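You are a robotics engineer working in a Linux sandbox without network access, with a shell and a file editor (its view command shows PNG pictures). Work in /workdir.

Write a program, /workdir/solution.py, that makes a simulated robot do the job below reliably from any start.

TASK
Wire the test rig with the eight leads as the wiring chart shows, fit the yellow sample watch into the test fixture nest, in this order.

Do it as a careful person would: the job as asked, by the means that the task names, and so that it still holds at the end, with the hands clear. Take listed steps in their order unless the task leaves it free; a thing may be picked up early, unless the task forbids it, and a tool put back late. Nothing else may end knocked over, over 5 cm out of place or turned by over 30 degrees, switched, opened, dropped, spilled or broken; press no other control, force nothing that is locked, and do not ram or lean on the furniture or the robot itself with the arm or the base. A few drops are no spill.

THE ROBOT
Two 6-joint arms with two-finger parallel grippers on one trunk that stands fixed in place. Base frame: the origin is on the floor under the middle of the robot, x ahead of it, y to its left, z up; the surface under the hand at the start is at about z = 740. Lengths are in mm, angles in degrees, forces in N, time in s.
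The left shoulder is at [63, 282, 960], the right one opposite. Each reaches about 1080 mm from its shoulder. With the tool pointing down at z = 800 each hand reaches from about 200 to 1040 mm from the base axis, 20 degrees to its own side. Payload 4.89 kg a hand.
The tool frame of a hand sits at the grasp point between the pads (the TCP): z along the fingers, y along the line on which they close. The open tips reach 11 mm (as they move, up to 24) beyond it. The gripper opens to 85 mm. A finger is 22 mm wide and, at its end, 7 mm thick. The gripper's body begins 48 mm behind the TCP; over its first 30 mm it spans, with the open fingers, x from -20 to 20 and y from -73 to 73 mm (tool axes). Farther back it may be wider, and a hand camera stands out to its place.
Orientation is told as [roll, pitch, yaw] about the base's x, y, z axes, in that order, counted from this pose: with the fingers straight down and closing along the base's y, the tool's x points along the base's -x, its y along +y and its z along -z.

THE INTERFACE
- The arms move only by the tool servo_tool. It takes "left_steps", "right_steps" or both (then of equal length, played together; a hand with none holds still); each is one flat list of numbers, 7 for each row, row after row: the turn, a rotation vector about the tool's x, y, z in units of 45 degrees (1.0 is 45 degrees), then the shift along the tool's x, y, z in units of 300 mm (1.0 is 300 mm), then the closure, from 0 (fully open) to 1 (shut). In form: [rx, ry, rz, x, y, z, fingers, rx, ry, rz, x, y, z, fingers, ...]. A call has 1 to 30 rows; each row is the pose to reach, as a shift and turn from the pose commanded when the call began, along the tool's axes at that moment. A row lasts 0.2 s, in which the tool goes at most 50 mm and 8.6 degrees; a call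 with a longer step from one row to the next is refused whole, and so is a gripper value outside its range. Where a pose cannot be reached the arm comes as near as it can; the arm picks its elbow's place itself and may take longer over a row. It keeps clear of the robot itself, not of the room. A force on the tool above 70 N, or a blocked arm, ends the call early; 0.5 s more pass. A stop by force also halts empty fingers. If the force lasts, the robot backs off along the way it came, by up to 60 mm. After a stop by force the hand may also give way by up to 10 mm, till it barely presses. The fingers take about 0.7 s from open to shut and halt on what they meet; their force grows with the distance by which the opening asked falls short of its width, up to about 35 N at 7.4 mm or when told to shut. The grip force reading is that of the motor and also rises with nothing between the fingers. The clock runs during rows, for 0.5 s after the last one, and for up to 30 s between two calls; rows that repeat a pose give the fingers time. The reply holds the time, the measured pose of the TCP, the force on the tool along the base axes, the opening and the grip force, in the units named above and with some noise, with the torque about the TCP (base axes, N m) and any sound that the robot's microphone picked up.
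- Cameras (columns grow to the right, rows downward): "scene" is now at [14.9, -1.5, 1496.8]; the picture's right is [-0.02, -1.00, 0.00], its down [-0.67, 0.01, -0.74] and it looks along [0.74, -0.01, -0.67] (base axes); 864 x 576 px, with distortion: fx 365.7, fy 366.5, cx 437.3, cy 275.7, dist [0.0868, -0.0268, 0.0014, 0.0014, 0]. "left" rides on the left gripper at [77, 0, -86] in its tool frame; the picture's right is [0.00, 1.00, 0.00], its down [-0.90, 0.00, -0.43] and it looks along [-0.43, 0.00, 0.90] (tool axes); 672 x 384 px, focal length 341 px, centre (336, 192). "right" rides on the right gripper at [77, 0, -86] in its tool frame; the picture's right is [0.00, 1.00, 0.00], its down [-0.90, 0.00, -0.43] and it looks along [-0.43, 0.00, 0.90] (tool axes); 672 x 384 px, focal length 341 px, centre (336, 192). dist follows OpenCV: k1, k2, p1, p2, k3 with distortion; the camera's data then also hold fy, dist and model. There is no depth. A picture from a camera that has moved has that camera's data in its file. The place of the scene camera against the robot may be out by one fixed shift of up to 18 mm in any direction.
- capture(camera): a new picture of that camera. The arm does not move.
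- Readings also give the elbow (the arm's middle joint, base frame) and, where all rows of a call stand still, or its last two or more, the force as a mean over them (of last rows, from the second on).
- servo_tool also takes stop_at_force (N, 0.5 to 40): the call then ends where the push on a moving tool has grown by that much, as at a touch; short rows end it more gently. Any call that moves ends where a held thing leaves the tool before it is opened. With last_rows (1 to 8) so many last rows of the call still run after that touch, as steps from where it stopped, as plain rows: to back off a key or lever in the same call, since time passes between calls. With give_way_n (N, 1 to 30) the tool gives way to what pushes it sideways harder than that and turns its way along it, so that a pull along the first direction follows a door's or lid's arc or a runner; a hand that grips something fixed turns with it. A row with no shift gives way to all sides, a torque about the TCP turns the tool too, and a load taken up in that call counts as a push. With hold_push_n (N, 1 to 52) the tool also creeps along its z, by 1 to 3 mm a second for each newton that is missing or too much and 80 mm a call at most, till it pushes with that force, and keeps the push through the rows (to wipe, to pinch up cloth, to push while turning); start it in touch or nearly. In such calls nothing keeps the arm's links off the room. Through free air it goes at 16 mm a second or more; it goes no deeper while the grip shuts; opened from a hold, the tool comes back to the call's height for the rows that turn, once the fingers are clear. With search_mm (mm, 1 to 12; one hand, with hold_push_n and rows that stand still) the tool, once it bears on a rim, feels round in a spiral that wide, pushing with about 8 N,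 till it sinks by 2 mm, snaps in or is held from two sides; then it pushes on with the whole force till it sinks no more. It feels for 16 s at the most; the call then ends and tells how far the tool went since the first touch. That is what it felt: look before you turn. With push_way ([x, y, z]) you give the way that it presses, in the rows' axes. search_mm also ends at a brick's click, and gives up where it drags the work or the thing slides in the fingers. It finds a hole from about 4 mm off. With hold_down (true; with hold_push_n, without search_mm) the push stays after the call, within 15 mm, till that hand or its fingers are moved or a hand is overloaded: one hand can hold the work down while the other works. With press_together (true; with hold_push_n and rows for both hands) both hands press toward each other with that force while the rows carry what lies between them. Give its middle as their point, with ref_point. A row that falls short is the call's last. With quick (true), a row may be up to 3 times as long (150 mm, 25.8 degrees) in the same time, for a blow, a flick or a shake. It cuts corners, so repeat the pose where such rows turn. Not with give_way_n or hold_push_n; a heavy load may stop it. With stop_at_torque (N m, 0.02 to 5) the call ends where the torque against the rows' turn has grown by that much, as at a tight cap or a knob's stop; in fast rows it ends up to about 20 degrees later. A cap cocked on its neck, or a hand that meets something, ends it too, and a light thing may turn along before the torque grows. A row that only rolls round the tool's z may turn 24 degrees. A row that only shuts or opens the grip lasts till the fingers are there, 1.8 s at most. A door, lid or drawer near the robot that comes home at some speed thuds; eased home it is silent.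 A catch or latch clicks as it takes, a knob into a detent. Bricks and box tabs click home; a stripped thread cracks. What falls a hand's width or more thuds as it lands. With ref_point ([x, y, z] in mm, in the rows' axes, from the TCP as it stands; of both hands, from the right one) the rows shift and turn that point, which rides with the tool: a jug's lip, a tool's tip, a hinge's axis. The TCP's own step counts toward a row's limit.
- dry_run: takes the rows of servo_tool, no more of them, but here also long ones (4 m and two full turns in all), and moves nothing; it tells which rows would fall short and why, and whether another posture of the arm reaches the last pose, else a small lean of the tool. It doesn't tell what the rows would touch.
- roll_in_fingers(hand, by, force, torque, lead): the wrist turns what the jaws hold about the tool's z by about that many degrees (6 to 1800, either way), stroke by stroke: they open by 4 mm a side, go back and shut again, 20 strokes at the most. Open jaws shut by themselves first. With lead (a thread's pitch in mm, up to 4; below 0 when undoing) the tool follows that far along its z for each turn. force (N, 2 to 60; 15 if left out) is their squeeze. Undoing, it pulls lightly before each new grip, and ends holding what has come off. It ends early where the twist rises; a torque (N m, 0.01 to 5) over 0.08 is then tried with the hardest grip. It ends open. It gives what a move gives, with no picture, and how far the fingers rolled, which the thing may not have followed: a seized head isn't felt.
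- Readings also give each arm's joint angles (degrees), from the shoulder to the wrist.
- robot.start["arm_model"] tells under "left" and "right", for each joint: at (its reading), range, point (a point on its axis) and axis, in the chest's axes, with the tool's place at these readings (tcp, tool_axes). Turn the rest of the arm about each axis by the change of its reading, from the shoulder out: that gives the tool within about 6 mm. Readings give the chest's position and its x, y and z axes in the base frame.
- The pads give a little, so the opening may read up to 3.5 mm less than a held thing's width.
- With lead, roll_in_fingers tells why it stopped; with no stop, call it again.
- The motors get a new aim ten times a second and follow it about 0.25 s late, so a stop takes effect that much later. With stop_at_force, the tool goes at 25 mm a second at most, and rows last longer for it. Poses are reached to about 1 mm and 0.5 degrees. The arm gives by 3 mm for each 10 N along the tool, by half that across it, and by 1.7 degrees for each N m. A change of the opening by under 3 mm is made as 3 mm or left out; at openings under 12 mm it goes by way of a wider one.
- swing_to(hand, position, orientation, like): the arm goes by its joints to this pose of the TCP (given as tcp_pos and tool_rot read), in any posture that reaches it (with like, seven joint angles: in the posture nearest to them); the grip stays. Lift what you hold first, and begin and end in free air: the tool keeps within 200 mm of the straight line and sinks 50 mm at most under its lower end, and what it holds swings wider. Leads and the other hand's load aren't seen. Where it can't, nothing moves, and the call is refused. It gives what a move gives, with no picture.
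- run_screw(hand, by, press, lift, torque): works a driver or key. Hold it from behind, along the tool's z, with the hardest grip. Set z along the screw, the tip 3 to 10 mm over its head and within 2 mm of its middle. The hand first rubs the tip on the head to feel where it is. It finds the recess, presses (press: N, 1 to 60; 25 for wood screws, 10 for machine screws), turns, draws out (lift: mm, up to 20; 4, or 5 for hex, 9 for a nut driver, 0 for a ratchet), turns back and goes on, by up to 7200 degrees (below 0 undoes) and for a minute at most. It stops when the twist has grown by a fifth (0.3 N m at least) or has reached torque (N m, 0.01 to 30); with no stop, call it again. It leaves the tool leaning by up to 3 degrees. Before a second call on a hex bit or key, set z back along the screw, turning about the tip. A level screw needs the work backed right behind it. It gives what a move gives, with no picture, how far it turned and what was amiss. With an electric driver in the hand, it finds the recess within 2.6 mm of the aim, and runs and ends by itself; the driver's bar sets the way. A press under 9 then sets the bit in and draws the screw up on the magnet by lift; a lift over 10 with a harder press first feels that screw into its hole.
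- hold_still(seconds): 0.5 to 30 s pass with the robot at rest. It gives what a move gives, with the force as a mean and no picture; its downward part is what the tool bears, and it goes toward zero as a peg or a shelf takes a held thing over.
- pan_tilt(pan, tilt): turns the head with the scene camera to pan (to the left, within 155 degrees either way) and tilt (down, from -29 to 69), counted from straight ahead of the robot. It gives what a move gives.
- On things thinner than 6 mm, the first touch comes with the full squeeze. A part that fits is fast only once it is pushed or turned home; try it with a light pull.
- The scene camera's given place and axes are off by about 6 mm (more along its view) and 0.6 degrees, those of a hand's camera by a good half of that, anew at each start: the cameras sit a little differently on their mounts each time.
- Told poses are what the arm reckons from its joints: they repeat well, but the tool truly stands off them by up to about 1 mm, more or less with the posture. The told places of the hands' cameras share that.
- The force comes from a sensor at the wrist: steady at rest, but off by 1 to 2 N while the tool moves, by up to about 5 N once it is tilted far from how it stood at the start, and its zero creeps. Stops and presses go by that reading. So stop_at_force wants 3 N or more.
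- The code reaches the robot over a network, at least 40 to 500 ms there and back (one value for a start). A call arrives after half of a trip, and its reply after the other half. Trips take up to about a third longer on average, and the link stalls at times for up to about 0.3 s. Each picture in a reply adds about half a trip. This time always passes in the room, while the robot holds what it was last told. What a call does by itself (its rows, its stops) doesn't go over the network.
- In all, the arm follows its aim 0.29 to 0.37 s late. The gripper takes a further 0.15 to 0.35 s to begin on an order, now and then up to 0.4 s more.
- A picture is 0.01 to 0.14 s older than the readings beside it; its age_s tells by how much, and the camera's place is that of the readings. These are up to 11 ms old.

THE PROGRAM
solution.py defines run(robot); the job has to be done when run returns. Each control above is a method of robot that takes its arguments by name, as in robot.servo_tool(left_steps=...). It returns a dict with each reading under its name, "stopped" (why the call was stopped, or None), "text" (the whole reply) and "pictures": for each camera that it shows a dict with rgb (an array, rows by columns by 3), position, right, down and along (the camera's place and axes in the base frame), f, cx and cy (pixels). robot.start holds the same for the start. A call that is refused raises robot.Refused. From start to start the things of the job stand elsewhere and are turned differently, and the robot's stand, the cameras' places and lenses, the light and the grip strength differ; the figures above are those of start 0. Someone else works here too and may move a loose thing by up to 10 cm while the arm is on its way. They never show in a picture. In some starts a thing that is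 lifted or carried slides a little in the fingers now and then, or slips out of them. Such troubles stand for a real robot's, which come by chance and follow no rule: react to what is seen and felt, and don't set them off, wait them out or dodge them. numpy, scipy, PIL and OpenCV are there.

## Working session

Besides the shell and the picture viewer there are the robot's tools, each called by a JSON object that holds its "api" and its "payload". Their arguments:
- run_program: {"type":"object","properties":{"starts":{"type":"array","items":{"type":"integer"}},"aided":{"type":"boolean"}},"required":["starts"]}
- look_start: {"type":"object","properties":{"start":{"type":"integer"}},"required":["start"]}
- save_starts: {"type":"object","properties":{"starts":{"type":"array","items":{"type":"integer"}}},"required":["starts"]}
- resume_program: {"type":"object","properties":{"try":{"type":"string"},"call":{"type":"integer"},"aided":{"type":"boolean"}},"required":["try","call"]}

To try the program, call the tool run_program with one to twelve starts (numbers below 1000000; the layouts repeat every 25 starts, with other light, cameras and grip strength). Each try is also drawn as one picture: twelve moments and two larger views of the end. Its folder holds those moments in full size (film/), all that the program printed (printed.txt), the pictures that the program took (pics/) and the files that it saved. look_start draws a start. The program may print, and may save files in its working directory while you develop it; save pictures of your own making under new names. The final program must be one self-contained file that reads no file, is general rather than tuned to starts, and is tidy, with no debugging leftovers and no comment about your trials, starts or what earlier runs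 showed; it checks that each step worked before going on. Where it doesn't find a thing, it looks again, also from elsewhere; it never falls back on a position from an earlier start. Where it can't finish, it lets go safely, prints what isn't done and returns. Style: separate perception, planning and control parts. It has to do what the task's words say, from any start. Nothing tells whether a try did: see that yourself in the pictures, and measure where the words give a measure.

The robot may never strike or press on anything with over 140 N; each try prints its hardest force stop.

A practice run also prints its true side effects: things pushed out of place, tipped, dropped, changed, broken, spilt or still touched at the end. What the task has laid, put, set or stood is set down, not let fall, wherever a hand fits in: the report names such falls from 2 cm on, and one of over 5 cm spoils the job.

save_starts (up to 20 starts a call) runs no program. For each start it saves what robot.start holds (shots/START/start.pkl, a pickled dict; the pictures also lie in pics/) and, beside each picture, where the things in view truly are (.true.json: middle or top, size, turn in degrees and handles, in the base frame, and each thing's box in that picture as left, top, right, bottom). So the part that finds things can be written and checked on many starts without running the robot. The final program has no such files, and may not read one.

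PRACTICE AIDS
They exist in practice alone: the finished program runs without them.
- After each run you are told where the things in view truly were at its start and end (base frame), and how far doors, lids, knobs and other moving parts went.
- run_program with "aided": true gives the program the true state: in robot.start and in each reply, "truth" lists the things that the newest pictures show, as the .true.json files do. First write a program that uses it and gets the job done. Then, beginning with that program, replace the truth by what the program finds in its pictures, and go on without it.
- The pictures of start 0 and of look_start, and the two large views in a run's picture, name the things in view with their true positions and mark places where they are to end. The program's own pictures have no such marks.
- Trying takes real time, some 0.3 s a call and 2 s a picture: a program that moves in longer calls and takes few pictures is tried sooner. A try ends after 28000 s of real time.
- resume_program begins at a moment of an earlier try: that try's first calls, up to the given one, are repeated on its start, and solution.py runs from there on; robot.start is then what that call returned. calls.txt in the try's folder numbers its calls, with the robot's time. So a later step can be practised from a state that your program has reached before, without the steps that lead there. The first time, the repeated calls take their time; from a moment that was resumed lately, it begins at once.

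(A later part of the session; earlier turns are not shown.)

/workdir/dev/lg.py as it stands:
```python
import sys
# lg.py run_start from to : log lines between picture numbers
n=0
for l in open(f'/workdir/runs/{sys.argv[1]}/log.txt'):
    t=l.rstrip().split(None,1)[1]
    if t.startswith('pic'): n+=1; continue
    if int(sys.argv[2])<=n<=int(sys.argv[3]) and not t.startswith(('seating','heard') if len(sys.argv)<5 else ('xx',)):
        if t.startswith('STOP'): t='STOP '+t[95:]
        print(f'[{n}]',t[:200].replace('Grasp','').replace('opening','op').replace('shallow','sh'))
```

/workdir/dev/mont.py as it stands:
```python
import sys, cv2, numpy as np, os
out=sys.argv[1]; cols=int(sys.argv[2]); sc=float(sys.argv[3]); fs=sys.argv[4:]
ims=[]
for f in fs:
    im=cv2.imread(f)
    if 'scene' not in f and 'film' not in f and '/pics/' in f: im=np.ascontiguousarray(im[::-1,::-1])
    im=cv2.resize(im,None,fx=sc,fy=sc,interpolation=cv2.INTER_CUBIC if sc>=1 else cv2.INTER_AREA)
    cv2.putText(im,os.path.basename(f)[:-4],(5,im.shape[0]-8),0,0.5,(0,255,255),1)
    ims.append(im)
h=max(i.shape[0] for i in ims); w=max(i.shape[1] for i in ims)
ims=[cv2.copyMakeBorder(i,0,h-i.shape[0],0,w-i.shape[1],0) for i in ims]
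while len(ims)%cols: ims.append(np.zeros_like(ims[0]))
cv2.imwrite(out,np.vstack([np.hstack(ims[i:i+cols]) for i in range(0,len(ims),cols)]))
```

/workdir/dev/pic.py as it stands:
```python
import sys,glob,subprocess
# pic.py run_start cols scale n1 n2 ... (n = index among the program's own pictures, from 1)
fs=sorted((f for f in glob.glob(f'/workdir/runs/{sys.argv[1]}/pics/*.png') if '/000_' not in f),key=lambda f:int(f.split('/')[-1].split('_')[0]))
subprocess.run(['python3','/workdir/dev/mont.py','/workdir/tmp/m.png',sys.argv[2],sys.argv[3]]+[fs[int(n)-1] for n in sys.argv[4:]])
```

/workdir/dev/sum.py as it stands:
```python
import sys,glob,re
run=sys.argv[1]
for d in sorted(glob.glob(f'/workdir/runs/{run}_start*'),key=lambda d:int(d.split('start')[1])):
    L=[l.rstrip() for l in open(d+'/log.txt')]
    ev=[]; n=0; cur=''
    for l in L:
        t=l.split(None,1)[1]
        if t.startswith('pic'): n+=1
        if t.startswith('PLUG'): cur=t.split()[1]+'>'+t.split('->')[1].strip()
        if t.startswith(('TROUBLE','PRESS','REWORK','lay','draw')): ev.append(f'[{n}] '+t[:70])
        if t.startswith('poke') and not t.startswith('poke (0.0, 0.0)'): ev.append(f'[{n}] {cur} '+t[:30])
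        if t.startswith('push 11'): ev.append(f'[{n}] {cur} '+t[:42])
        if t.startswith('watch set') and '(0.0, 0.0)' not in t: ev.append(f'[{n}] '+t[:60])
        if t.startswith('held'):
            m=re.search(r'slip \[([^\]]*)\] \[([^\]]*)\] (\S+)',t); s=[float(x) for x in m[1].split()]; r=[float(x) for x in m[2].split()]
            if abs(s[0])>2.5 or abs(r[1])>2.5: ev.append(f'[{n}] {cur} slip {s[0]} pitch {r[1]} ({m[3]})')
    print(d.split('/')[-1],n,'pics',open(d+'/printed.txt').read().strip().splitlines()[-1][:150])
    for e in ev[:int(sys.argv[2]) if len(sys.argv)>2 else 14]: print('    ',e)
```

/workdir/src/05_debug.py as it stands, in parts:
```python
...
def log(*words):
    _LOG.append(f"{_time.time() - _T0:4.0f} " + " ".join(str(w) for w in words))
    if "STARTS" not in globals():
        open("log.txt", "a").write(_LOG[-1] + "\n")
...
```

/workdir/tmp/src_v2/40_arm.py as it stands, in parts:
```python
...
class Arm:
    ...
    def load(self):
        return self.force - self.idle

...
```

```bash
cd /workdir; sed -i "s/('TROUBLE','PRESS','REWORK','lay','draw')/('TROUBLE','PRESS','REWORK','berth')/" dev/sum.py; python3 dev/sum.py 014 22
```

```text
014_start25 166 pics Not done: fixture bat+; its nest
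     [76] TROUBLE the orange plug is not where it was
     [83] TROUBLE the fingers came down on something beside the orange plug
     [88] REWORK meter out
     [92] TROUBLE the orange plug is not where it was
     [99] TROUBLE the fingers came down on something beside the orange plug
     [104] REWORK meter out
     [108] TROUBLE the orange plug is not where it was
     [143] TROUBLE the yellow plug is not where it was
014_start26 184 pics All eight leads are wired and the watch is in its nest.
     [29] TROUBLE the orange plug is not where it was
     [43] berth [740.1 169.2 746.6] -82
     [66] TROUBLE the black plug is not where it was
     [84] TROUBLE the red plug is not where it was
     [99] TROUBLE there is no room for the blue lead
     [106] TROUBLE there is no room for the blue lead
     [126] blue>fixture data right 1.9 slip 3.5 pitch 0.7 (0.68)
     [128] TROUBLE the blue plug is not where it was
     [156] TROUBLE the green plug is not where it was
014_start27 192 pics All eight leads are wired and the watch is in its nest.
     [29] TROUBLE the red plug is not where it was
     [46] TROUBLE the orange plug is not where it was
     [62] TROUBLE the black plug is not where it was
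     [80] TROUBLE the yellow plug is not where it was
     [95] berth [ 689.9 -422.8  747.2] -90
     [105] TROUBLE the white plug is not where it was
     [119] berth [ 689.9 -422.8  747.2] -90
     [126] berth [729.8  57.2 746.6] 82
     [136] TROUBLE the blue plug is not where it was
     [165] TROUBLE the purple plug is not where it was
014_start28 156 pics All eight leads are wired and the watch is in its nest.
     [29] TROUBLE the purple plug is not where it was
     [55] berth [ 689.8 -185.7  746.9] 114
     [98] TROUBLE the red plug is not where it was
     [128] TROUBLE the black plug is not where it was
014_start29 181 pics All eight leads are wired and the watch is in its nest.
     [29] TROUBLE the blue plug is not where it was
     [58] TROUBLE the purple plug is not where it was
     [72] berth [689.5 237.  746.1] 82
     [82] TROUBLE the yellow plug is not where it was
     [112] TROUBLE the white plug is not where it was
     [127] berth [ 678.5 -219.   745.6] -90
     [137] TROUBLE the orange plug is not where it was
     [154] TROUBLE the red plug is not where it was
014_start30 208 pics All eight leads are wired and the watch is in its nest.
     [29] TROUBLE the red plug is not where it was
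     [47] TROUBLE the black plug is not where it was
     [65] TROUBLE the yellow plug is not where it was
     [83] TROUBLE the orange plug is not where it was
     [97] berth [770.3  45.3 747.3] 74
     [107] TROUBLE the white plug is not where it was
     [121] TROUBLE the fingers came down on something beside the blue plug
     [129] blue>logger data right 5.0 slip 7.6 pitch -0.0 (0.56)
     [130] blue>logger data right 5.0 push 11.0 gap -0.9 load [-32.3  -1.7  10.5
     [130] PRESS logger data
     [131] TROUBLE the blue plug is not where it was
     [141] TROUBLE the blue plug is not where it was
     [146] REWORK fixture data
     [150] TROUBLE the blue plug is not where it was
     [180] TROUBLE the green plug is not where it was
014_start31 174 pics All eight leads are wired and the watch is in its nest.
     [29] TROUBLE the orange plug is not where it was
     [38] orange>meter out left 0.4 push 11.0 gap -5.5 load [-15.5   3.1  -0.2
     [54] berth [ 689.9 -150.6  746.6] -82
     [64] TROUBLE the red plug is not where it was
     [82] TROUBLE the black plug is not where it was
     [100] TROUBLE the blue plug is not where it was
     [128] TROUBLE the green plug is not where it was
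     [146] TROUBLE the yellow plug is not where it was
014_start32 144 pics All eight leads are wired and the watch is in its nest.
     [37] berth [ 680.3 -557.   747.5] -90
     [82] TROUBLE the blue plug is not where it was
014_start33 172 pics Not done: fixture data; fixture clk; fixture mic; its nest
     [29] TROUBLE the black plug is not where it was
     [58] TROUBLE the yellow plug is not where it was
     [84] berth [ 690.4 -135.1  747.1] 106
     [91] berth [ 690.4 -123.1  747.1] 106
     [101] TROUBLE the purple plug is not where it was
     [117] blue>fixture data right 0.4 poke (0.0, 1.8) depth 0.2 load
     [117] blue>fixture data right 0.4 poke (0.0, -1.8) depth 5.2 loa
     [117] blue>fixture data right 0.4 push 11.0 gap -3.3 load [-27.2  -7.9   2.4
     [117] PRESS fixture data
     [117] PRESS fixture data
     [117] PRESS fixture data
     [128] white>fixture clk right 0.4 poke (0.0, 1.8) depth 0.1 load
     [128] white>fixture clk right 0.4 poke (0.0, -1.8) depth 4.3 loa
     [128] white>fixture clk right 0.4 push 11.0 gap -0.6 load [-30.1  -3.7   2.9
     [128] PRESS fixture clk
     [128] PRESS fixture clk
     [128] PRESS fixture clk
     [129] TROUBLE the white plug is not where it was
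     [146] green>tester out right 0.2 poke (0.0, 1.8) depth 1.4 load
     [146] green>tester out right 0.2 poke (0.0, -1.8) depth 1.8 loa
     [146] green>tester out right 0.2 push 11.0 gap 0.2 load [-32.6  -0.4  -9.3]
     [146] PRESS tester out
014_start34 161 pics All eight leads are wired and the watch is in its nest.
     [29] TROUBLE the red plug is not where it was
     [47] TROUBLE the white plug is not where it was
     [75] TROUBLE the green plug is not where it was
     [93] TROUBLE the purple plug is not where it was
     [134] TROUBLE the orange plug is not where it was
014_start35 268 pics Not done: its nest
     [65] TROUBLE the orange plug is not where it was
     [79] berth [ 679.5 -472.6  746.6] -90
     [89] TROUBLE the white plug is not where it was
     [103] berth [ 679.5 -472.6  746.6] -90
     [113] TROUBLE the blue plug is not where it was
     [130] TROUBLE the purple plug is not where it was
     [147] TROUBLE the green plug is not where it was
014_start36 199 pics All eight leads are wired and the watch is in its nest.
     [29] TROUBLE the green plug is not where it was
     [38] green>tester out right 0.2 poke (0.0, 1.8) depth 5.5 load
     [47] TROUBLE the purple plug is not where it was
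     [61] berth [700.3  46.1 746.3] -90
     [71] TROUBLE the red plug is not where it was
     [83] REWORK meter in
     [87] TROUBLE the red plug is not where it was
     [113] berth [679.9 382.1 746.7] 90
     [124] TROUBLE the black plug is not where it was
     [142] TROUBLE the yellow plug is not where it was
     [172] TROUBLE the blue plug is not where it was
```

```bash
cd /workdir; cat > dev/tails.py <<'E'
import sys,glob,re,numpy as np
np.set_printoptions(suppress=True,precision=0,linewidth=200)
rows=[]
for d in sorted(glob.glob(f'/workdir/runs/{sys.argv[1]}_start*')):
    L=[l.rstrip().split(None,1)[1] for l in open(d+'/log.txt')]; plan=None; n=0
    for t in L:
        if t.startswith('pic'): n+=1
        if t.startswith('PLUG'): col=t.split()[1]
        m=re.match(r'tail to \[([^\]]*)\] (\S+)',t)
        if m: plan=(np.array(m[1].split(),float)[:2],float(m[2]),col,n)
        m=re.match(r'seen \[([^\]]*)\] (\S+)',t)
        if m and plan is not None:
            if col==plan[2]:
                e=np.array(m[1].split(),float)[:2]-plan[0]; h=np.radians(plan[1]); sg=np.sign(plan[1])
                rows.append([int(d.split('start')[1]),plan[3],e@[np.cos(h),np.sin(h)],sg*(e@[-np.sin(h),np.cos(h)]),abs(plan[1]),sg*((float(m[2])-plan[1]+180)%360-180),plan[0][0]+e[0]])
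            plan=None
R=np.array(rows); print(len(R),'along, lateral(+ to robot), planned heading, heading error, x')
for q in (0,5,25,50,75,95,100): print(q,np.percentile(R[:,2:],q,axis=0))
if len(sys.argv)>2: print(R[np.hypot(R[:,2],R[:,3])>float(sys.argv[2])])
E
python3 dev/tails.py 014 200; python3 dev/pic.py 014_start27 3 0.62 29 46 62 80 105 136
```

```text
99 along, lateral(+ to robot), planned heading, heading error, x
0 [-115. -130.  100.  -59.  655.]
5 [-77. -18. 102. -45. 682.]
25 [-39.  -5. 110. -22. 703.]
50 [-19.  -1. 114. -16. 714.]
75 [ -9.   3. 118.  -6. 741.]
95 [ 19.  11. 126.  11. 770.]
100 [ 56.  15. 140. 163. 851.]
[]
```

View /workdir/tmp/m.png

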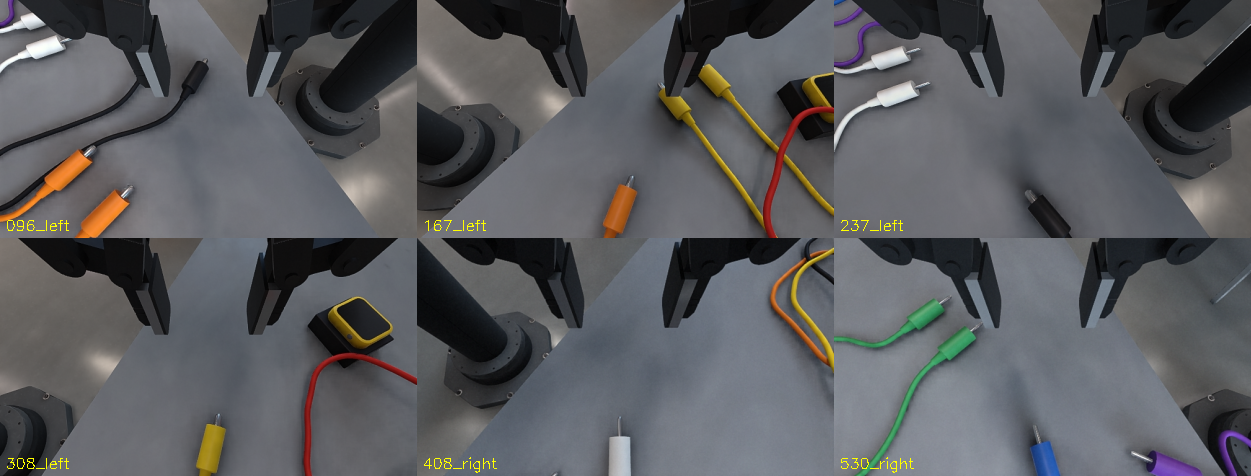

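```bash
cd /workdir; python3 dev/lg.py 014_start25 70 110 | grep -v "survey\|poke\|push\|held\|astray\|needs\|^....* watch" | cut -c1-160; python3 dev/pic.py 014_start25 2 0.9 82 83 98 99
```

```text
[71] PLUG orange [798.  130.4 746.7] -176 -> meter out left 2.6
[72] seen [797.5 131.2 747.4] -176 0.97 moved [-0.5  0.8  0.6]
[72] grasp (twist=0.0, lean=4.0, along=-3.0, op=24.0, sh=False, direct=True, cost=0.2) False []
[73] fit [-0.2  0.  -1.1] height -1.1 pitch 0.4 0.91
[73] down True tips -0.5 [-0.2 -0.2 -0.8]
[73] width 13.9 [0. 0. 0.]
[73] tail to [656.2 -15.7 747.3] -124 2.45
[75] PLUG orange [656.2 -15.7 747.3] -124 -> fixture bat+ left 0.2
[76] TROUBLE the orange plug is not where it was
[81] PLUG orange [682.2  34.9 747.3] -136 -> fixture bat+ left 3.7
[82] seen [681.2  34.7 747.3] -134 0.95 moved [-1.  -0.1  0. ]
[82] grasp (twist=0.0, lean=4.0, along=-3.0, op=21.0, sh=False, direct=True, cost=1.29) False []
[83] fit [0.4 0.4 2.7] height 2.7 pitch -17.5 0.89
[83] STOP  [680.7  33.  778.6] [-0.6 -0.1  0.9]
[83] down True tips 12.1 [-0.   0.3  9.6]
[83] TROUBLE the fingers came down on something beside the orange plug
[88] REWORK meter out
[88] width 13.9 [0. 0. 0.]
[88] unplug [ 1.2 -1.1 -0.1] 13.9
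[89] tail to [656.2 -15.7 747.3] -124 2.31
[91] PLUG orange [656.2 -15.7 747.3] -124 -> fixture bat+ left 4.2
[92] TROUBLE the orange plug is not where it was
[97] PLUG orange [682.6  35.9 747.3] -136 -> fixture bat+ left 8.5
[98] seen [681.6  35.9 747.3] -133 0.94 moved [-1.  0.  0.]
[98] grasp (twist=0.0, lean=4.0, along=-12.0, op=24.0, sh=True, direct=True, cost=3.0100000000000002) False []
[99] fit [0.3 0.2 2.4] height 2.4 pitch -17.4 0.88
[99] down True tips 8.5 [0.4 0.5 3. ]
[99] TROUBLE the fingers came down on something beside the orange plug
[104] REWORK meter out
[104] width 13.9 [0. 0. 0.]
[104] unplug [ 0.1 -0.4 -1.1] 13.9
[105] tail to [656.2 -15.7 747.3] -124 2.29
[107] PLUG orange [656.2 -15.7 747.3] -124 -> fixture bat+ left 8.2
[108] TROUBLE the orange plug is not where it was
```

View /workdir/tmp/m.png

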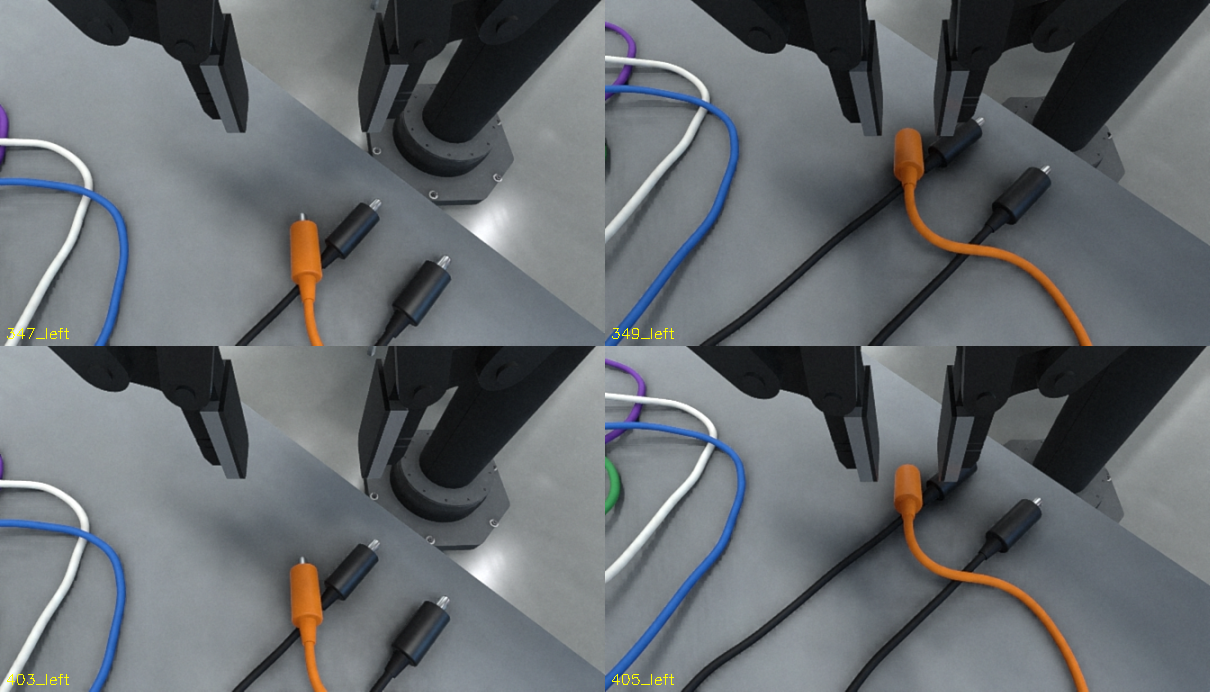

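```bash
cd /workdir; python3 dev/lg.py 014_start33 112 150 | grep -v "survey\|astray\|needs\|^....* watch\|seen\|fit \|width\|down\|STOP" | cut -c1-130 | head -50; python3 dev/pic.py 014_start33 3 0.62 116 117 118 127 128 145
```

```text
[113] PLUG blue [ 676.  -272.1  747.1] 168 -> fixture data right 0.4
[114] grasp (twist=0.0, lean=4.0, along=-3.0, op=24.0, sh=False, direct=True, cost=0.2) False []
[115] tail to [ 745.7 -279.4  747.1] -106 0.18
[116] held [-2.9 -0.  18.2] slip [0.4 0.1 0. ] [-0.  -1.   0.2] 0.79
[117] poke (0.0, 0.0) depth 0.2 load [-19.7  -2.7   3.4] off [0.6 0.5]
[117] poke (0.0, 1.8) depth 0.2 load [-21.   -3.1   2.8] off [0.4 0.2]
[117] poke (0.0, -1.8) depth 5.2 load [-6.8 -2.4  1.4] off [ 0.  -0.4]
[117] push 5.0 gap 3.5 load [-29.2  -7.4   4.4] off [ 0.1 -0.7]
[117] push 8.0 gap 0.7 load [-29.3  -7.9   3.3] off [ 0.2 -1.2]
[117] push 11.0 gap -3.3 load [-27.2  -7.9   2.4] off [ 0.1 -1.4]
[117] PRESS fixture data
[117] shoulder 6.0 gap 6.0 [-37.4  -5.6   7.1]
[117] shoulder 10.0 gap 6.0 [-46.2  -7.    7.8]
[117] shoulder 14.0 gap 5.8 [-58.7 -10.2   9.7]
[117] PRESS fixture data
[117] shoulder 6.0 gap 5.8 [-33.3  -5.2   6.5]
[117] shoulder 10.0 gap 5.4 [-45.   -5.    7.8]
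[117] shoulder 14.0 gap 5.4 [-57.3  -7.4   8.8]
[117] PRESS fixture data
[117] shoulder 6.0 gap 3.7 [-27.1  -3.4   4.5]
[117] shoulder 10.0 gap 3.6 [-39.9  -6.4   6.3]
[117] shoulder 14.0 gap 3.9 [-52.2  -6.9   7.6]
[117] PLUG blue [ 745.7 -279.4  747.1] -106 -> logger data right 0.2
[118] grasp (twist=0.0, lean=4.0, along=-3.0, op=24.0, sh=False, direct=True, cost=0.2) False []
[120] held [-2.9 -0.  19.1] slip [0.4 0.1 0. ] [-0.  -0.5  0. ] 0.79
[121] poke (0.0, 0.0) depth 5.0 load [-7.2 -1.3  0.3] off [ 0.1 -0. ]
[121] push 5.0 gap -0.1 load [-18.2  -2.9   3.1] off [0.  0.3]
[124] PLUG white [674.1 -56.5 747.1] -164 -> fixture clk right 0.4
[125] grasp (twist=-4.0, lean=4.0, along=-3.0, op=24.0, sh=False, direct=True, cost=0.36) False []
[126] tail to [ 694.4 -317.7  747.1] -116 0.06
[127] held [-3.2  0.  19.4] slip [1.6 0.2 0.1] [-0.  -0.6 -0.2] 0.33
[128] poke (0.0, 0.0) depth 0.1 load [-21.8  -3.1   4.4] off [0.6 0.7]
[128] poke (0.0, 1.8) depth 0.1 load [-21.8  -3.9   3.1] off [0.1 0.5]
[128] poke (0.0, -1.8) depth 4.3 load [-5.3 -0.9 -1.4] off [-0.2 -2.6]
[128] push 5.0 gap 5.2 load [-29.8  -3.8   2.2] off [ 0.  -1.7]
[128] push 8.0 gap 1.1 load [-27.1  -2.9   2. ] off [ 0.  -1.3]
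[128] push 11.0 gap -0.6 load [-30.1  -3.7   2.9] off [ 0.  -1.4]
[128] PRESS fixture clk
[128] shoulder 6.0 gap 4.5 [-31.   -4.1   6.1]
[128] shoulder 10.0 gap 4.5 [-43.3  -6.1   7.5]
[128] shoulder 14.0 gap 4.5 [-55.2  -6.1   9.1]
[128] PRESS fixture clk
[128] shoulder 6.0 gap 4.6 [-30.5  -3.8   5.5]
[128] shoulder 10.0 gap 4.5 [-43.5  -6.2   7.1]
[128] shoulder 14.0 gap 4.5 [-56.4  -7.   10.4]
[128] PRESS fixture clk
[128] shoulder 6.0 gap 4.4 [-30.2  -4.3   5.4]
[128] shoulder 10.0 gap 4.3 [-43.3  -6.4   7. ]
[128] shoulder 14.0 gap 4.4 [-55.5  -6.    8.4]
[128] PLUG white [ 694.4 -317.7  747.1] -116 -> logger clk right 0.2
```

View /workdir/tmp/m.png

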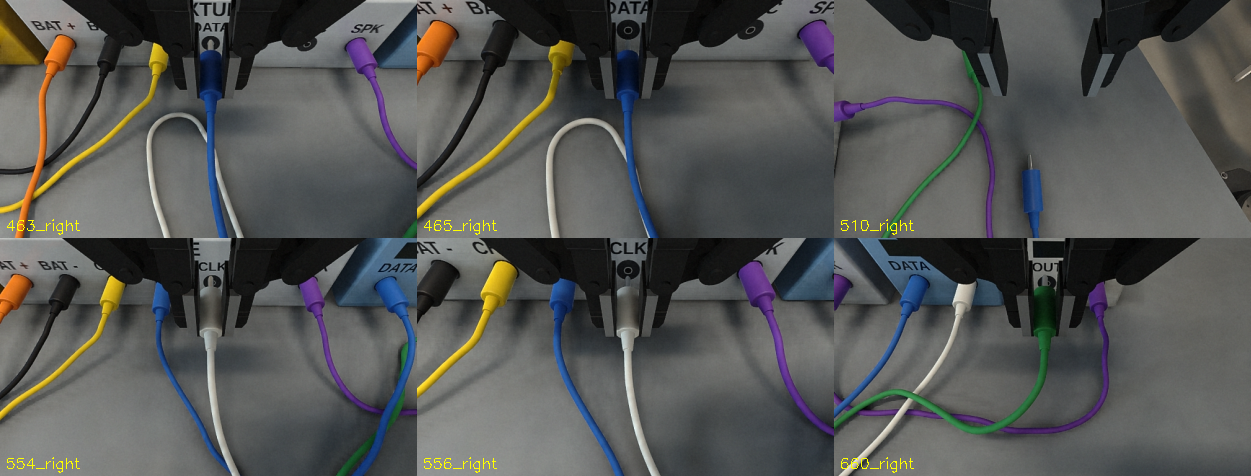

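```bash
cd /workdir; cat > dev/zs.py <<'E'
import sys,glob,re,numpy as np
from scipy.spatial.transform import Rotation as R
np.set_printoptions(suppress=True,precision=1,linewidth=200)
for d in sorted(glob.glob(f'/workdir/runs/{sys.argv[1]}_start*')):
    L=[l.rstrip().split(None,1)[1] for l in open(d+'/log.txt')]
    T={'left':[],'right':[]}; P={'left':[],'right':[]}
    for t in L:
        if t.startswith('PLUG'): side='left' if ' left ' in t else 'right'
        m=re.match(r'down (\w+) tips (\S+)',t)
        if m: T[side].append(m[2]+('' if m[1]=='True' else 'n'))
    for side in T:
        rig,mount=np.load(f'{d}/{side}_cal.npy')
        print(d[-2:],side[0],rig[:3,3],np.round(R.from_matrix(rig[:3,:3]).as_rotvec(degrees=True),2).tolist(),'tips',' '.join(T[side][:10]))
E
python3 dev/zs.py 014; grep -n "" runs/014_start33/calls.txt | sed -n '462,472p' | cut -c1-150
```

```text
25 l [900.2  34.9 770.3] [0.01, 0.0, 0.0] tips -0.5 12.1 8.5 -0.6 -0.5 2.3 -0.5 -0.8 -0.6
25 r [899.9  34.2 769.8] [-0.06, -0.0, -0.06] tips -0.6n -0.6n 3.2 -0.2 -0.1 -0.3 -0.5 -0.4
26 l [900.1  85.2 769.4] [0.1, 0.0, 0.02] tips -0.3 0.2 -0.1 5.1n 2.5n -0.0 -0.4 -0.3 -0.5
26 r [900.1  85.4 770.5] [0.08, 0.0, -0.01] tips -0.1 -0.3 -0.2 2.5n -0.3 -0.2 -0.3 -0.0 -0.1 -0.1n
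27 l [900.3 -15.  769.2] [0.06, 0.0, -0.07] tips -0.2 -0.3 -0.4 -0.2 -0.0 -0.2 -0.0 -0.2
27 r [899.8 -14.7 769.7] [-0.07, -0.0, 0.01] tips -0.3 -0.2 -0.1 1.9n -0.5 1.8n -0.5n -0.4 -0.7n -0.4
28 l [900.4 -64.8 769.7] [-0.15, -0.0, 0.1] tips 0.3 0.6 0.6 1.3 0.7 0.5 -0.5n 3.8
28 r [899.7 -65.4 769.5] [-0.18, -0.0, 0.05] tips -0.0 0.2 -0.9n -0.7 0.6 -0.4 -0.4 0.4 -0.5
29 l [899.  -15.5 768.8] [0.07, 0.0, -0.12] tips -0.0 -0.1 -0.2 0.2 -0.2 0.0 0.4 -0.2 -0.1 0.1
29 r [900.  -15.  769.5] [0.02, 0.0, -0.11] tips -0.0 0.0 0.0 0.1 0.1 -0.1 0.4n -0.0
30 l [900.2 -15.  770.6] [-0.08, 0.0, -0.06] tips -0.3 -0.1 -0.3n -0.4 -0.1 -0.2 -0.2 -0.0
30 r [900.3 -14.7 770.3] [-0.03, 0.0, -0.01] tips -0.4 2.2 -0.2n 5.4 3.5 1.4n 4.1n -0.3 -0.2 -0.3
31 l [ 900.  -114.8  769.6] [0.09, -0.0, -0.04] tips -0.1 4.9 -0.5 -0.4 -0.7 -0.2 -0.3n -0.0 -0.3
31 r [ 900.  -114.5  769.8] [0.08, -0.0, -0.05] tips -0.4 -0.6 -0.1 -0.1 -0.1 -0.1 0.2 0.3
32 l [900.  -64.9 770.3] [-0.1, -0.0, 0.03] tips 0.1 -0.1 -0.5 -0.3 0.1 0.1 -0.1 0.0
32 r [899.9 -64.8 770.2] [-0.03, -0.0, 0.05] tips -0.4 3.3 -0.3 -0.2 -0.2n -0.5 -0.1 -0.5 -0.5
33 l [900.4 -14.1 769.4] [0.02, -0.0, 0.1] tips 0.1 -0.0 0.1 0.2 -0.0 -0.0 -0.1 -0.0
33 r [900.3 -14.9 770.1] [-0.01, 0.0, 0.05] tips -0.3 -0.3 -0.3 -0.3 1.6n -0.1 0.1 -0.1 -0.3 2.9n
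34 l [900.4 -14.7 770.6] [-0.08, -0.0, 0.02] tips 0.0 0.1 -0.3 -0.1 0.1 -0.1 -0.4 0.0
34 r [899.6 -14.6 769.8] [-0.02, 0.0, -0.05] tips -0.5 -0.4 -0.2 -0.3 -0.3 -0.3 -0.5 -0.4n
35 l [899.8 -65.  770.2] [0.07, 0.0, -0.0] tips -0.7n -0.7 -0.2 -0.6 -0.9 -0.6 -0.3 -0.5
35 r [900.  -64.9 769.8] [0.03, -0.0, -0.07] tips -0.2 -0.3 -0.1 0.1 -0.1 3.4n -0.0 0.0 0.1n -0.1
36 l [900.4 -13.7 769.3] [0.06, 0.0, 0.06] tips -0.3 -0.1 -0.2 -0.1 0.1 -0.3 -0.3 4.3n 2.3 0.0
36 r [899.9 -14.4 770.4] [0.11, 0.0, 0.1] tips 0.4 0.3 -0.0 0.6 -0.1n 3.0n -0.0 0.4
462:462 1160.6 s capture
463:463 1161.8 s servo_tool
464:464 1162.9 s servo_tool
465:465 1163.9 s servo_tool
466:466 1167.0 s servo_tool
467:467 1167.9 s servo_tool
468:468 1169.2 s servo_tool
469:469 1170.6 s servo_tool
470:470 1180.0 s servo_tool
471:471 1180.1 s capture
472:472 1182.5 s servo_tool
```

```bash
cd /workdir && ls && wc -l src/*.py && cat src/00_head.py src/05_debug.py src/10_geometry.py src/20_view.py
```

```text
dev
pics
runs
shots
solution.py
src
start0
tmp
   81 src/00_head.py
   18 src/05_debug.py
   84 src/10_geometry.py
   66 src/20_view.py
  166 src/21_colour.py
   92 src/22_rig.py
  178 src/23_plugs.py
   78 src/24_watch.py
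  120 src/25_bench.py
   60 src/30_reach.py
  136 src/31_plan.py
  108 src/32_floor.py
   89 src/33_order.py
   27 src/34_watchplan.py
  128 src/40_arm.py
  433 src/50_work.py
  200 src/60_job.py
 2064 total
"""Wire the test rig as its chart shows, then fit the sample watch into the nest.

The parts are: what is known of the things, geometry, perception, planning,
control and the job itself. Lengths are in mm, angles in degrees, forces in N.
"""
import itertools
from collections import Counter
from contextlib import suppress
from dataclasses import dataclass, replace
from functools import lru_cache

import cv2
import numpy as np
from scipy import ndimage
from scipy.optimize import least_squares
from scipy.spatial.transform import Rotation

# ---------------------------------------------------------------------------
# What is known of the things
# ---------------------------------------------------------------------------

CHART = {
    "red": ("supply +", "meter in"),
    "black": ("supply -", "fixture bat-"),
    "yellow": ("supply 5 V", "fixture chg"),
    "orange": ("meter out", "fixture bat+"),
    "blue": ("logger data", "fixture data"),
    "white": ("logger clk", "fixture clk"),
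    "green": ("tester out", "fixture mic"),
    "purple": ("tester in", "fixture spk"),
}
LEAD_OF = {socket: colour for colour, sockets in CHART.items() for socket in sockets}

# The rig's frame sits in its middle socket: x into the boxes, y to the left, z up.
SOCKETS = {
    "supply +": 387.0, "supply -": 345.0, "supply 5 V": 303.0,
    "meter in": 236.0, "meter out": 194.0,
    "fixture bat+": 126.0, "fixture bat-": 84.0, "fixture chg": 42.0, "fixture data": 0.0,
    "fixture clk": -42.0, "fixture mic": -84.0, "fixture spk": -126.0,
    "logger data": -194.0, "logger clk": -236.0,
    "tester out": -303.0, "tester in": -345.0,
}
SOCKET_HEIGHT = 30.0
SOCKET_RADIUS = 8.0
BOXES = (  # right side, left side and top
    (275.0, 415.0, 71.0), (168.0, 262.0, 56.0), (-151.0, 151.0, 41.0),
    (-262.0, -168.0, 56.0), (-371.0, -277.0, 56.0),
)
BOX_DEPTH = 110.0
CHART_STAND = 125.0
NEST = np.array([33.0, 0.0, 40.0])
BENCH_HEIGHT = 740.0
BENCH_FRONT = -284.0
BENCH_HALF = 700.0

# A plug's frame sits in the middle of its body, with x toward the pin.
PLUG_RADIUS = 7.0
PLUG_HALF = 14.0
SLEEVE = 10.0
PIN = {colour: 10.0 if colour in ("red", "black", "yellow", "orange") else 14.0 for colour in CHART}
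HOME_GAP = 1.8
CORD_RADIUS = 2.0
CORD_LENGTH = 330.0
HANG_OFFSET = 65.0  # a lead hangs this far behind the plug by which it is held,
LEAD_HANG = 352.0  # and this far down
LAID_LENGTH = 340.0  # from plug to plug when it lies loosely straight

# The watch is fixed on a black base; its frame sits in the middle of the glass.
WATCH_CASE = np.array([39.0, 32.5, 0.0])
WATCH_BASE = np.array([47.0, 40.0, 18.0])
WATCH_HEIGHT = 28.5
WATCH_RIM = 2.7
WATCH_CORNER = 7.0

FULL_OPENING = 85.0
LOOK_OPENING = 45.0
WATCH_OPENING = 49.0
FINGER_HALF = 11.0
LIFT = 55.0
CAMERA_PLACE = np.array([77.0, 0.0, -86.0])

import time as _time
_T0 = _time.time()
np.set_printoptions(suppress=True, precision=1, linewidth=200)
_LOG = []
def log(*words):
    _LOG.append(f"{_time.time() - _T0:4.0f} " + " ".join(str(w) for w in words))
    if "STARTS" not in globals():
        open("log.txt", "a").write(_LOG[-1] + "\n")
OBSERVE = False
_COVERS = []
def log_cover(bench):
    col = dict(red=(0,0,220),black=(0,0,0),yellow=(0,220,230),orange=(0,130,255),blue=(220,80,0),white=(255,255,255),green=(0,160,0),purple=(170,0,140))
    im = np.full(bench.cover["red"].shape + (3,), 150, np.uint8)
    for c in col: im[bench.cover[c]] = col[c]
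    im = np.ascontiguousarray(im[::-1, ::-1]); im[0] = 60
    cv2.putText(im, str(sum(" pic " in l for l in _LOG)), (3, 132), 0, .5, (0, 0, 0), 1)
    _COVERS.append(im)
    cv2.imwrite("covers.png", np.vstack(_COVERS))

# ---------------------------------------------------------------------------
# Geometry
# ---------------------------------------------------------------------------

X, Y, Z = np.eye(3)
FINGERS_DOWN = np.diag([-1.0, 1.0, -1.0])


def unit(vector):
    return np.asarray(vector, float) / np.linalg.norm(vector)


def wrap(angle):
    return (angle + 180.0) % 360.0 - 180.0


def turn(axis, angle):
    return Rotation.from_rotvec(np.asarray(axis, float) * angle, degrees=True).as_matrix()


def frame(position=(0.0, 0.0, 0.0), axes=np.eye(3)):
    pose = np.eye(4)
    pose[:3, :3], pose[:3, 3] = axes, position
    return pose


def small_frame(six):
    """A frame from a shift and a rotation vector."""
    return frame(six[:3], Rotation.from_rotvec(six[3:6], degrees=True).as_matrix())


def shifted(pose, by):
    return frame(pose[:3, 3] + by, pose[:3, :3])


def inverse(pose):
    return frame(-pose[:3, :3].T @ pose[:3, 3], pose[:3, :3].T)


def apply(pose, points):
    return np.asarray(points, float) @ pose[:3, :3].T + pose[:3, 3]


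def turn_between(start, end):
    return Rotation.from_matrix(start[:3, :3].T @ end[:3, :3]).as_rotvec(degrees=True)


def between(start, end, share):
    position = start[:3, 3] + share * (end[:3, 3] - start[:3, 3])
    return frame(position, start[:3, :3] @ turn(turn_between(start, end), share))


def heading_of(vector):
    return float(np.degrees(np.arctan2(vector[1], vector[0])))


def tool_axes(heading, lean=0.0, bank=0.0):
    """Axes of a hand whose camera looks along a heading, the fingers leaning that way."""
    return turn(Z, heading) @ turn(X, bank) @ turn(Y, -lean) @ FINGERS_DOWN


def grid(*ranges):
    return np.stack(np.meshgrid(*ranges, indexing="ij"), -1)


def tip_reach(opening):
    """How far the fingertips reach beyond the TCP."""
    return float(np.interp(opening, [0, 22, 30, 50, 70, 85], [24.2, 24.2, 23.6, 21.0, 16.5, 11.0]))


def hand_pieces(opening):
    """The hand as convex pieces, each given by its corners in the tool frame."""
    half, tip = opening / 2, tip_reach(opening)
    pieces = []
    for side in (-1, 1):
        pad = [(11, half, tip), (11, half + 8, tip), (11, half, tip - 37), (11, half + 12, tip - 37)]
        links = [(14, half, tip - 37), (14, half + 26, tip - 44), (20, 8, -60), (20, 62 + opening / 7, -68)]
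        for outline in (pad, links):
            pieces.append(np.array([(x * s, y * side, z) for x, y, z in outline for s in (-1, 1)], float))
    pieces.append(grid([-57.0, 100.0], [-16.0, 16.0], [-130.0, -84.0]).reshape(-1, 3))
    pieces.append(grid([-42.0, 42.0], [-42.0, 42.0], [-200.0, -92.0]).reshape(-1, 3))
    return pieces


# ---------------------------------------------------------------------------
# Perception: pictures
# ---------------------------------------------------------------------------

class View:
    """A picture of a hand camera with the camera's corrected place."""

    def __init__(self, picture, mount, tool, opening):
        self.rgb = np.ascontiguousarray(picture["rgb"]).astype(np.float32)
        self.focal = float(picture["f"])
        self.centre = np.array([picture["cx"], picture["cy"]], float)
        axes = np.column_stack([picture["right"], picture["down"], picture["along"]])
        self.told = frame(picture["position"], Rotation.from_matrix(axes).as_matrix())
        self.tool, self.opening = tool, opening
        self.remount(mount)

    def remount(self, mount):
        self.camera = self.told @ mount
        self.eye = self.camera[:3, 3]
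        hidden = np.zeros(self.rgb.shape[:2], np.uint8)
        for piece in hand_pieces(self.opening)[:4]:
            corners = np.round(self.project(apply(self.tool, piece))).astype(np.int32)
            cv2.fillConvexPoly(hidden, cv2.convexHull(corners), 1)
        self.clear = 1.0 - cv2.dilate(hidden, np.ones((9, 9), np.uint8)).astype(np.float32)

    def project(self, points, camera=None):
        local = apply(inverse(self.camera if camera is None else camera), points)
        return self.centre + self.focal * local[..., :2] / np.maximum(local[..., 2:], 1.0)

    def rays(self, pixels):
        flat = (np.asarray(pixels, float) - self.centre) / self.focal
        return np.concatenate([flat, np.ones_like(flat[..., :1])], -1) @ self.camera[:3, :3].T

    def at_height(self, pixels, height):
        rays = self.rays(pixels)
        return self.eye + rays * (height - self.eye[2]) / np.minimum(rays[..., 2:], -1e-3)

    def sample(self, image, points):
        """The image's values where a row or a grid of points appears; zero outside the picture."""
        pixels = np.clip(self.project(points), -1e4, 1e4).astype(np.float32)
        if pixels.ndim == 2:
            return cv2.remap(image, pixels[None], None, cv2.INTER_LINEAR)[0]
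        return cv2.remap(image, pixels, None, cv2.INTER_LINEAR)

    def sees(self, points):
        return self.sample(self.clear, points) > 0.5

    def grey(self):
        return self.rgb.mean(2)


def peaks(response, least, spacing):
    """Indices of the local maxima above a level, the highest first."""
    tops = np.argwhere((response == ndimage.maximum_filter(response, spacing)) & (response > least))
    return tops[np.argsort(-response[tuple(tops.T)])]


def fine_peak(response):
    """The highest point of a map to a fraction of a cell, or None where it lies on the rim."""
    row, column = np.unravel_index(np.argmax(response), response.shape)
    if not (0 < row < response.shape[0] - 1 and 0 < column < response.shape[1] - 1):
        return None
    lines = (response[row - 1:row + 2, column], response[row, column - 1:column + 2])
    return np.array([row, column]) + [(a - c) / (2 * (a - 2 * b + c) - 1e-9) for a, b, c in lines]
```

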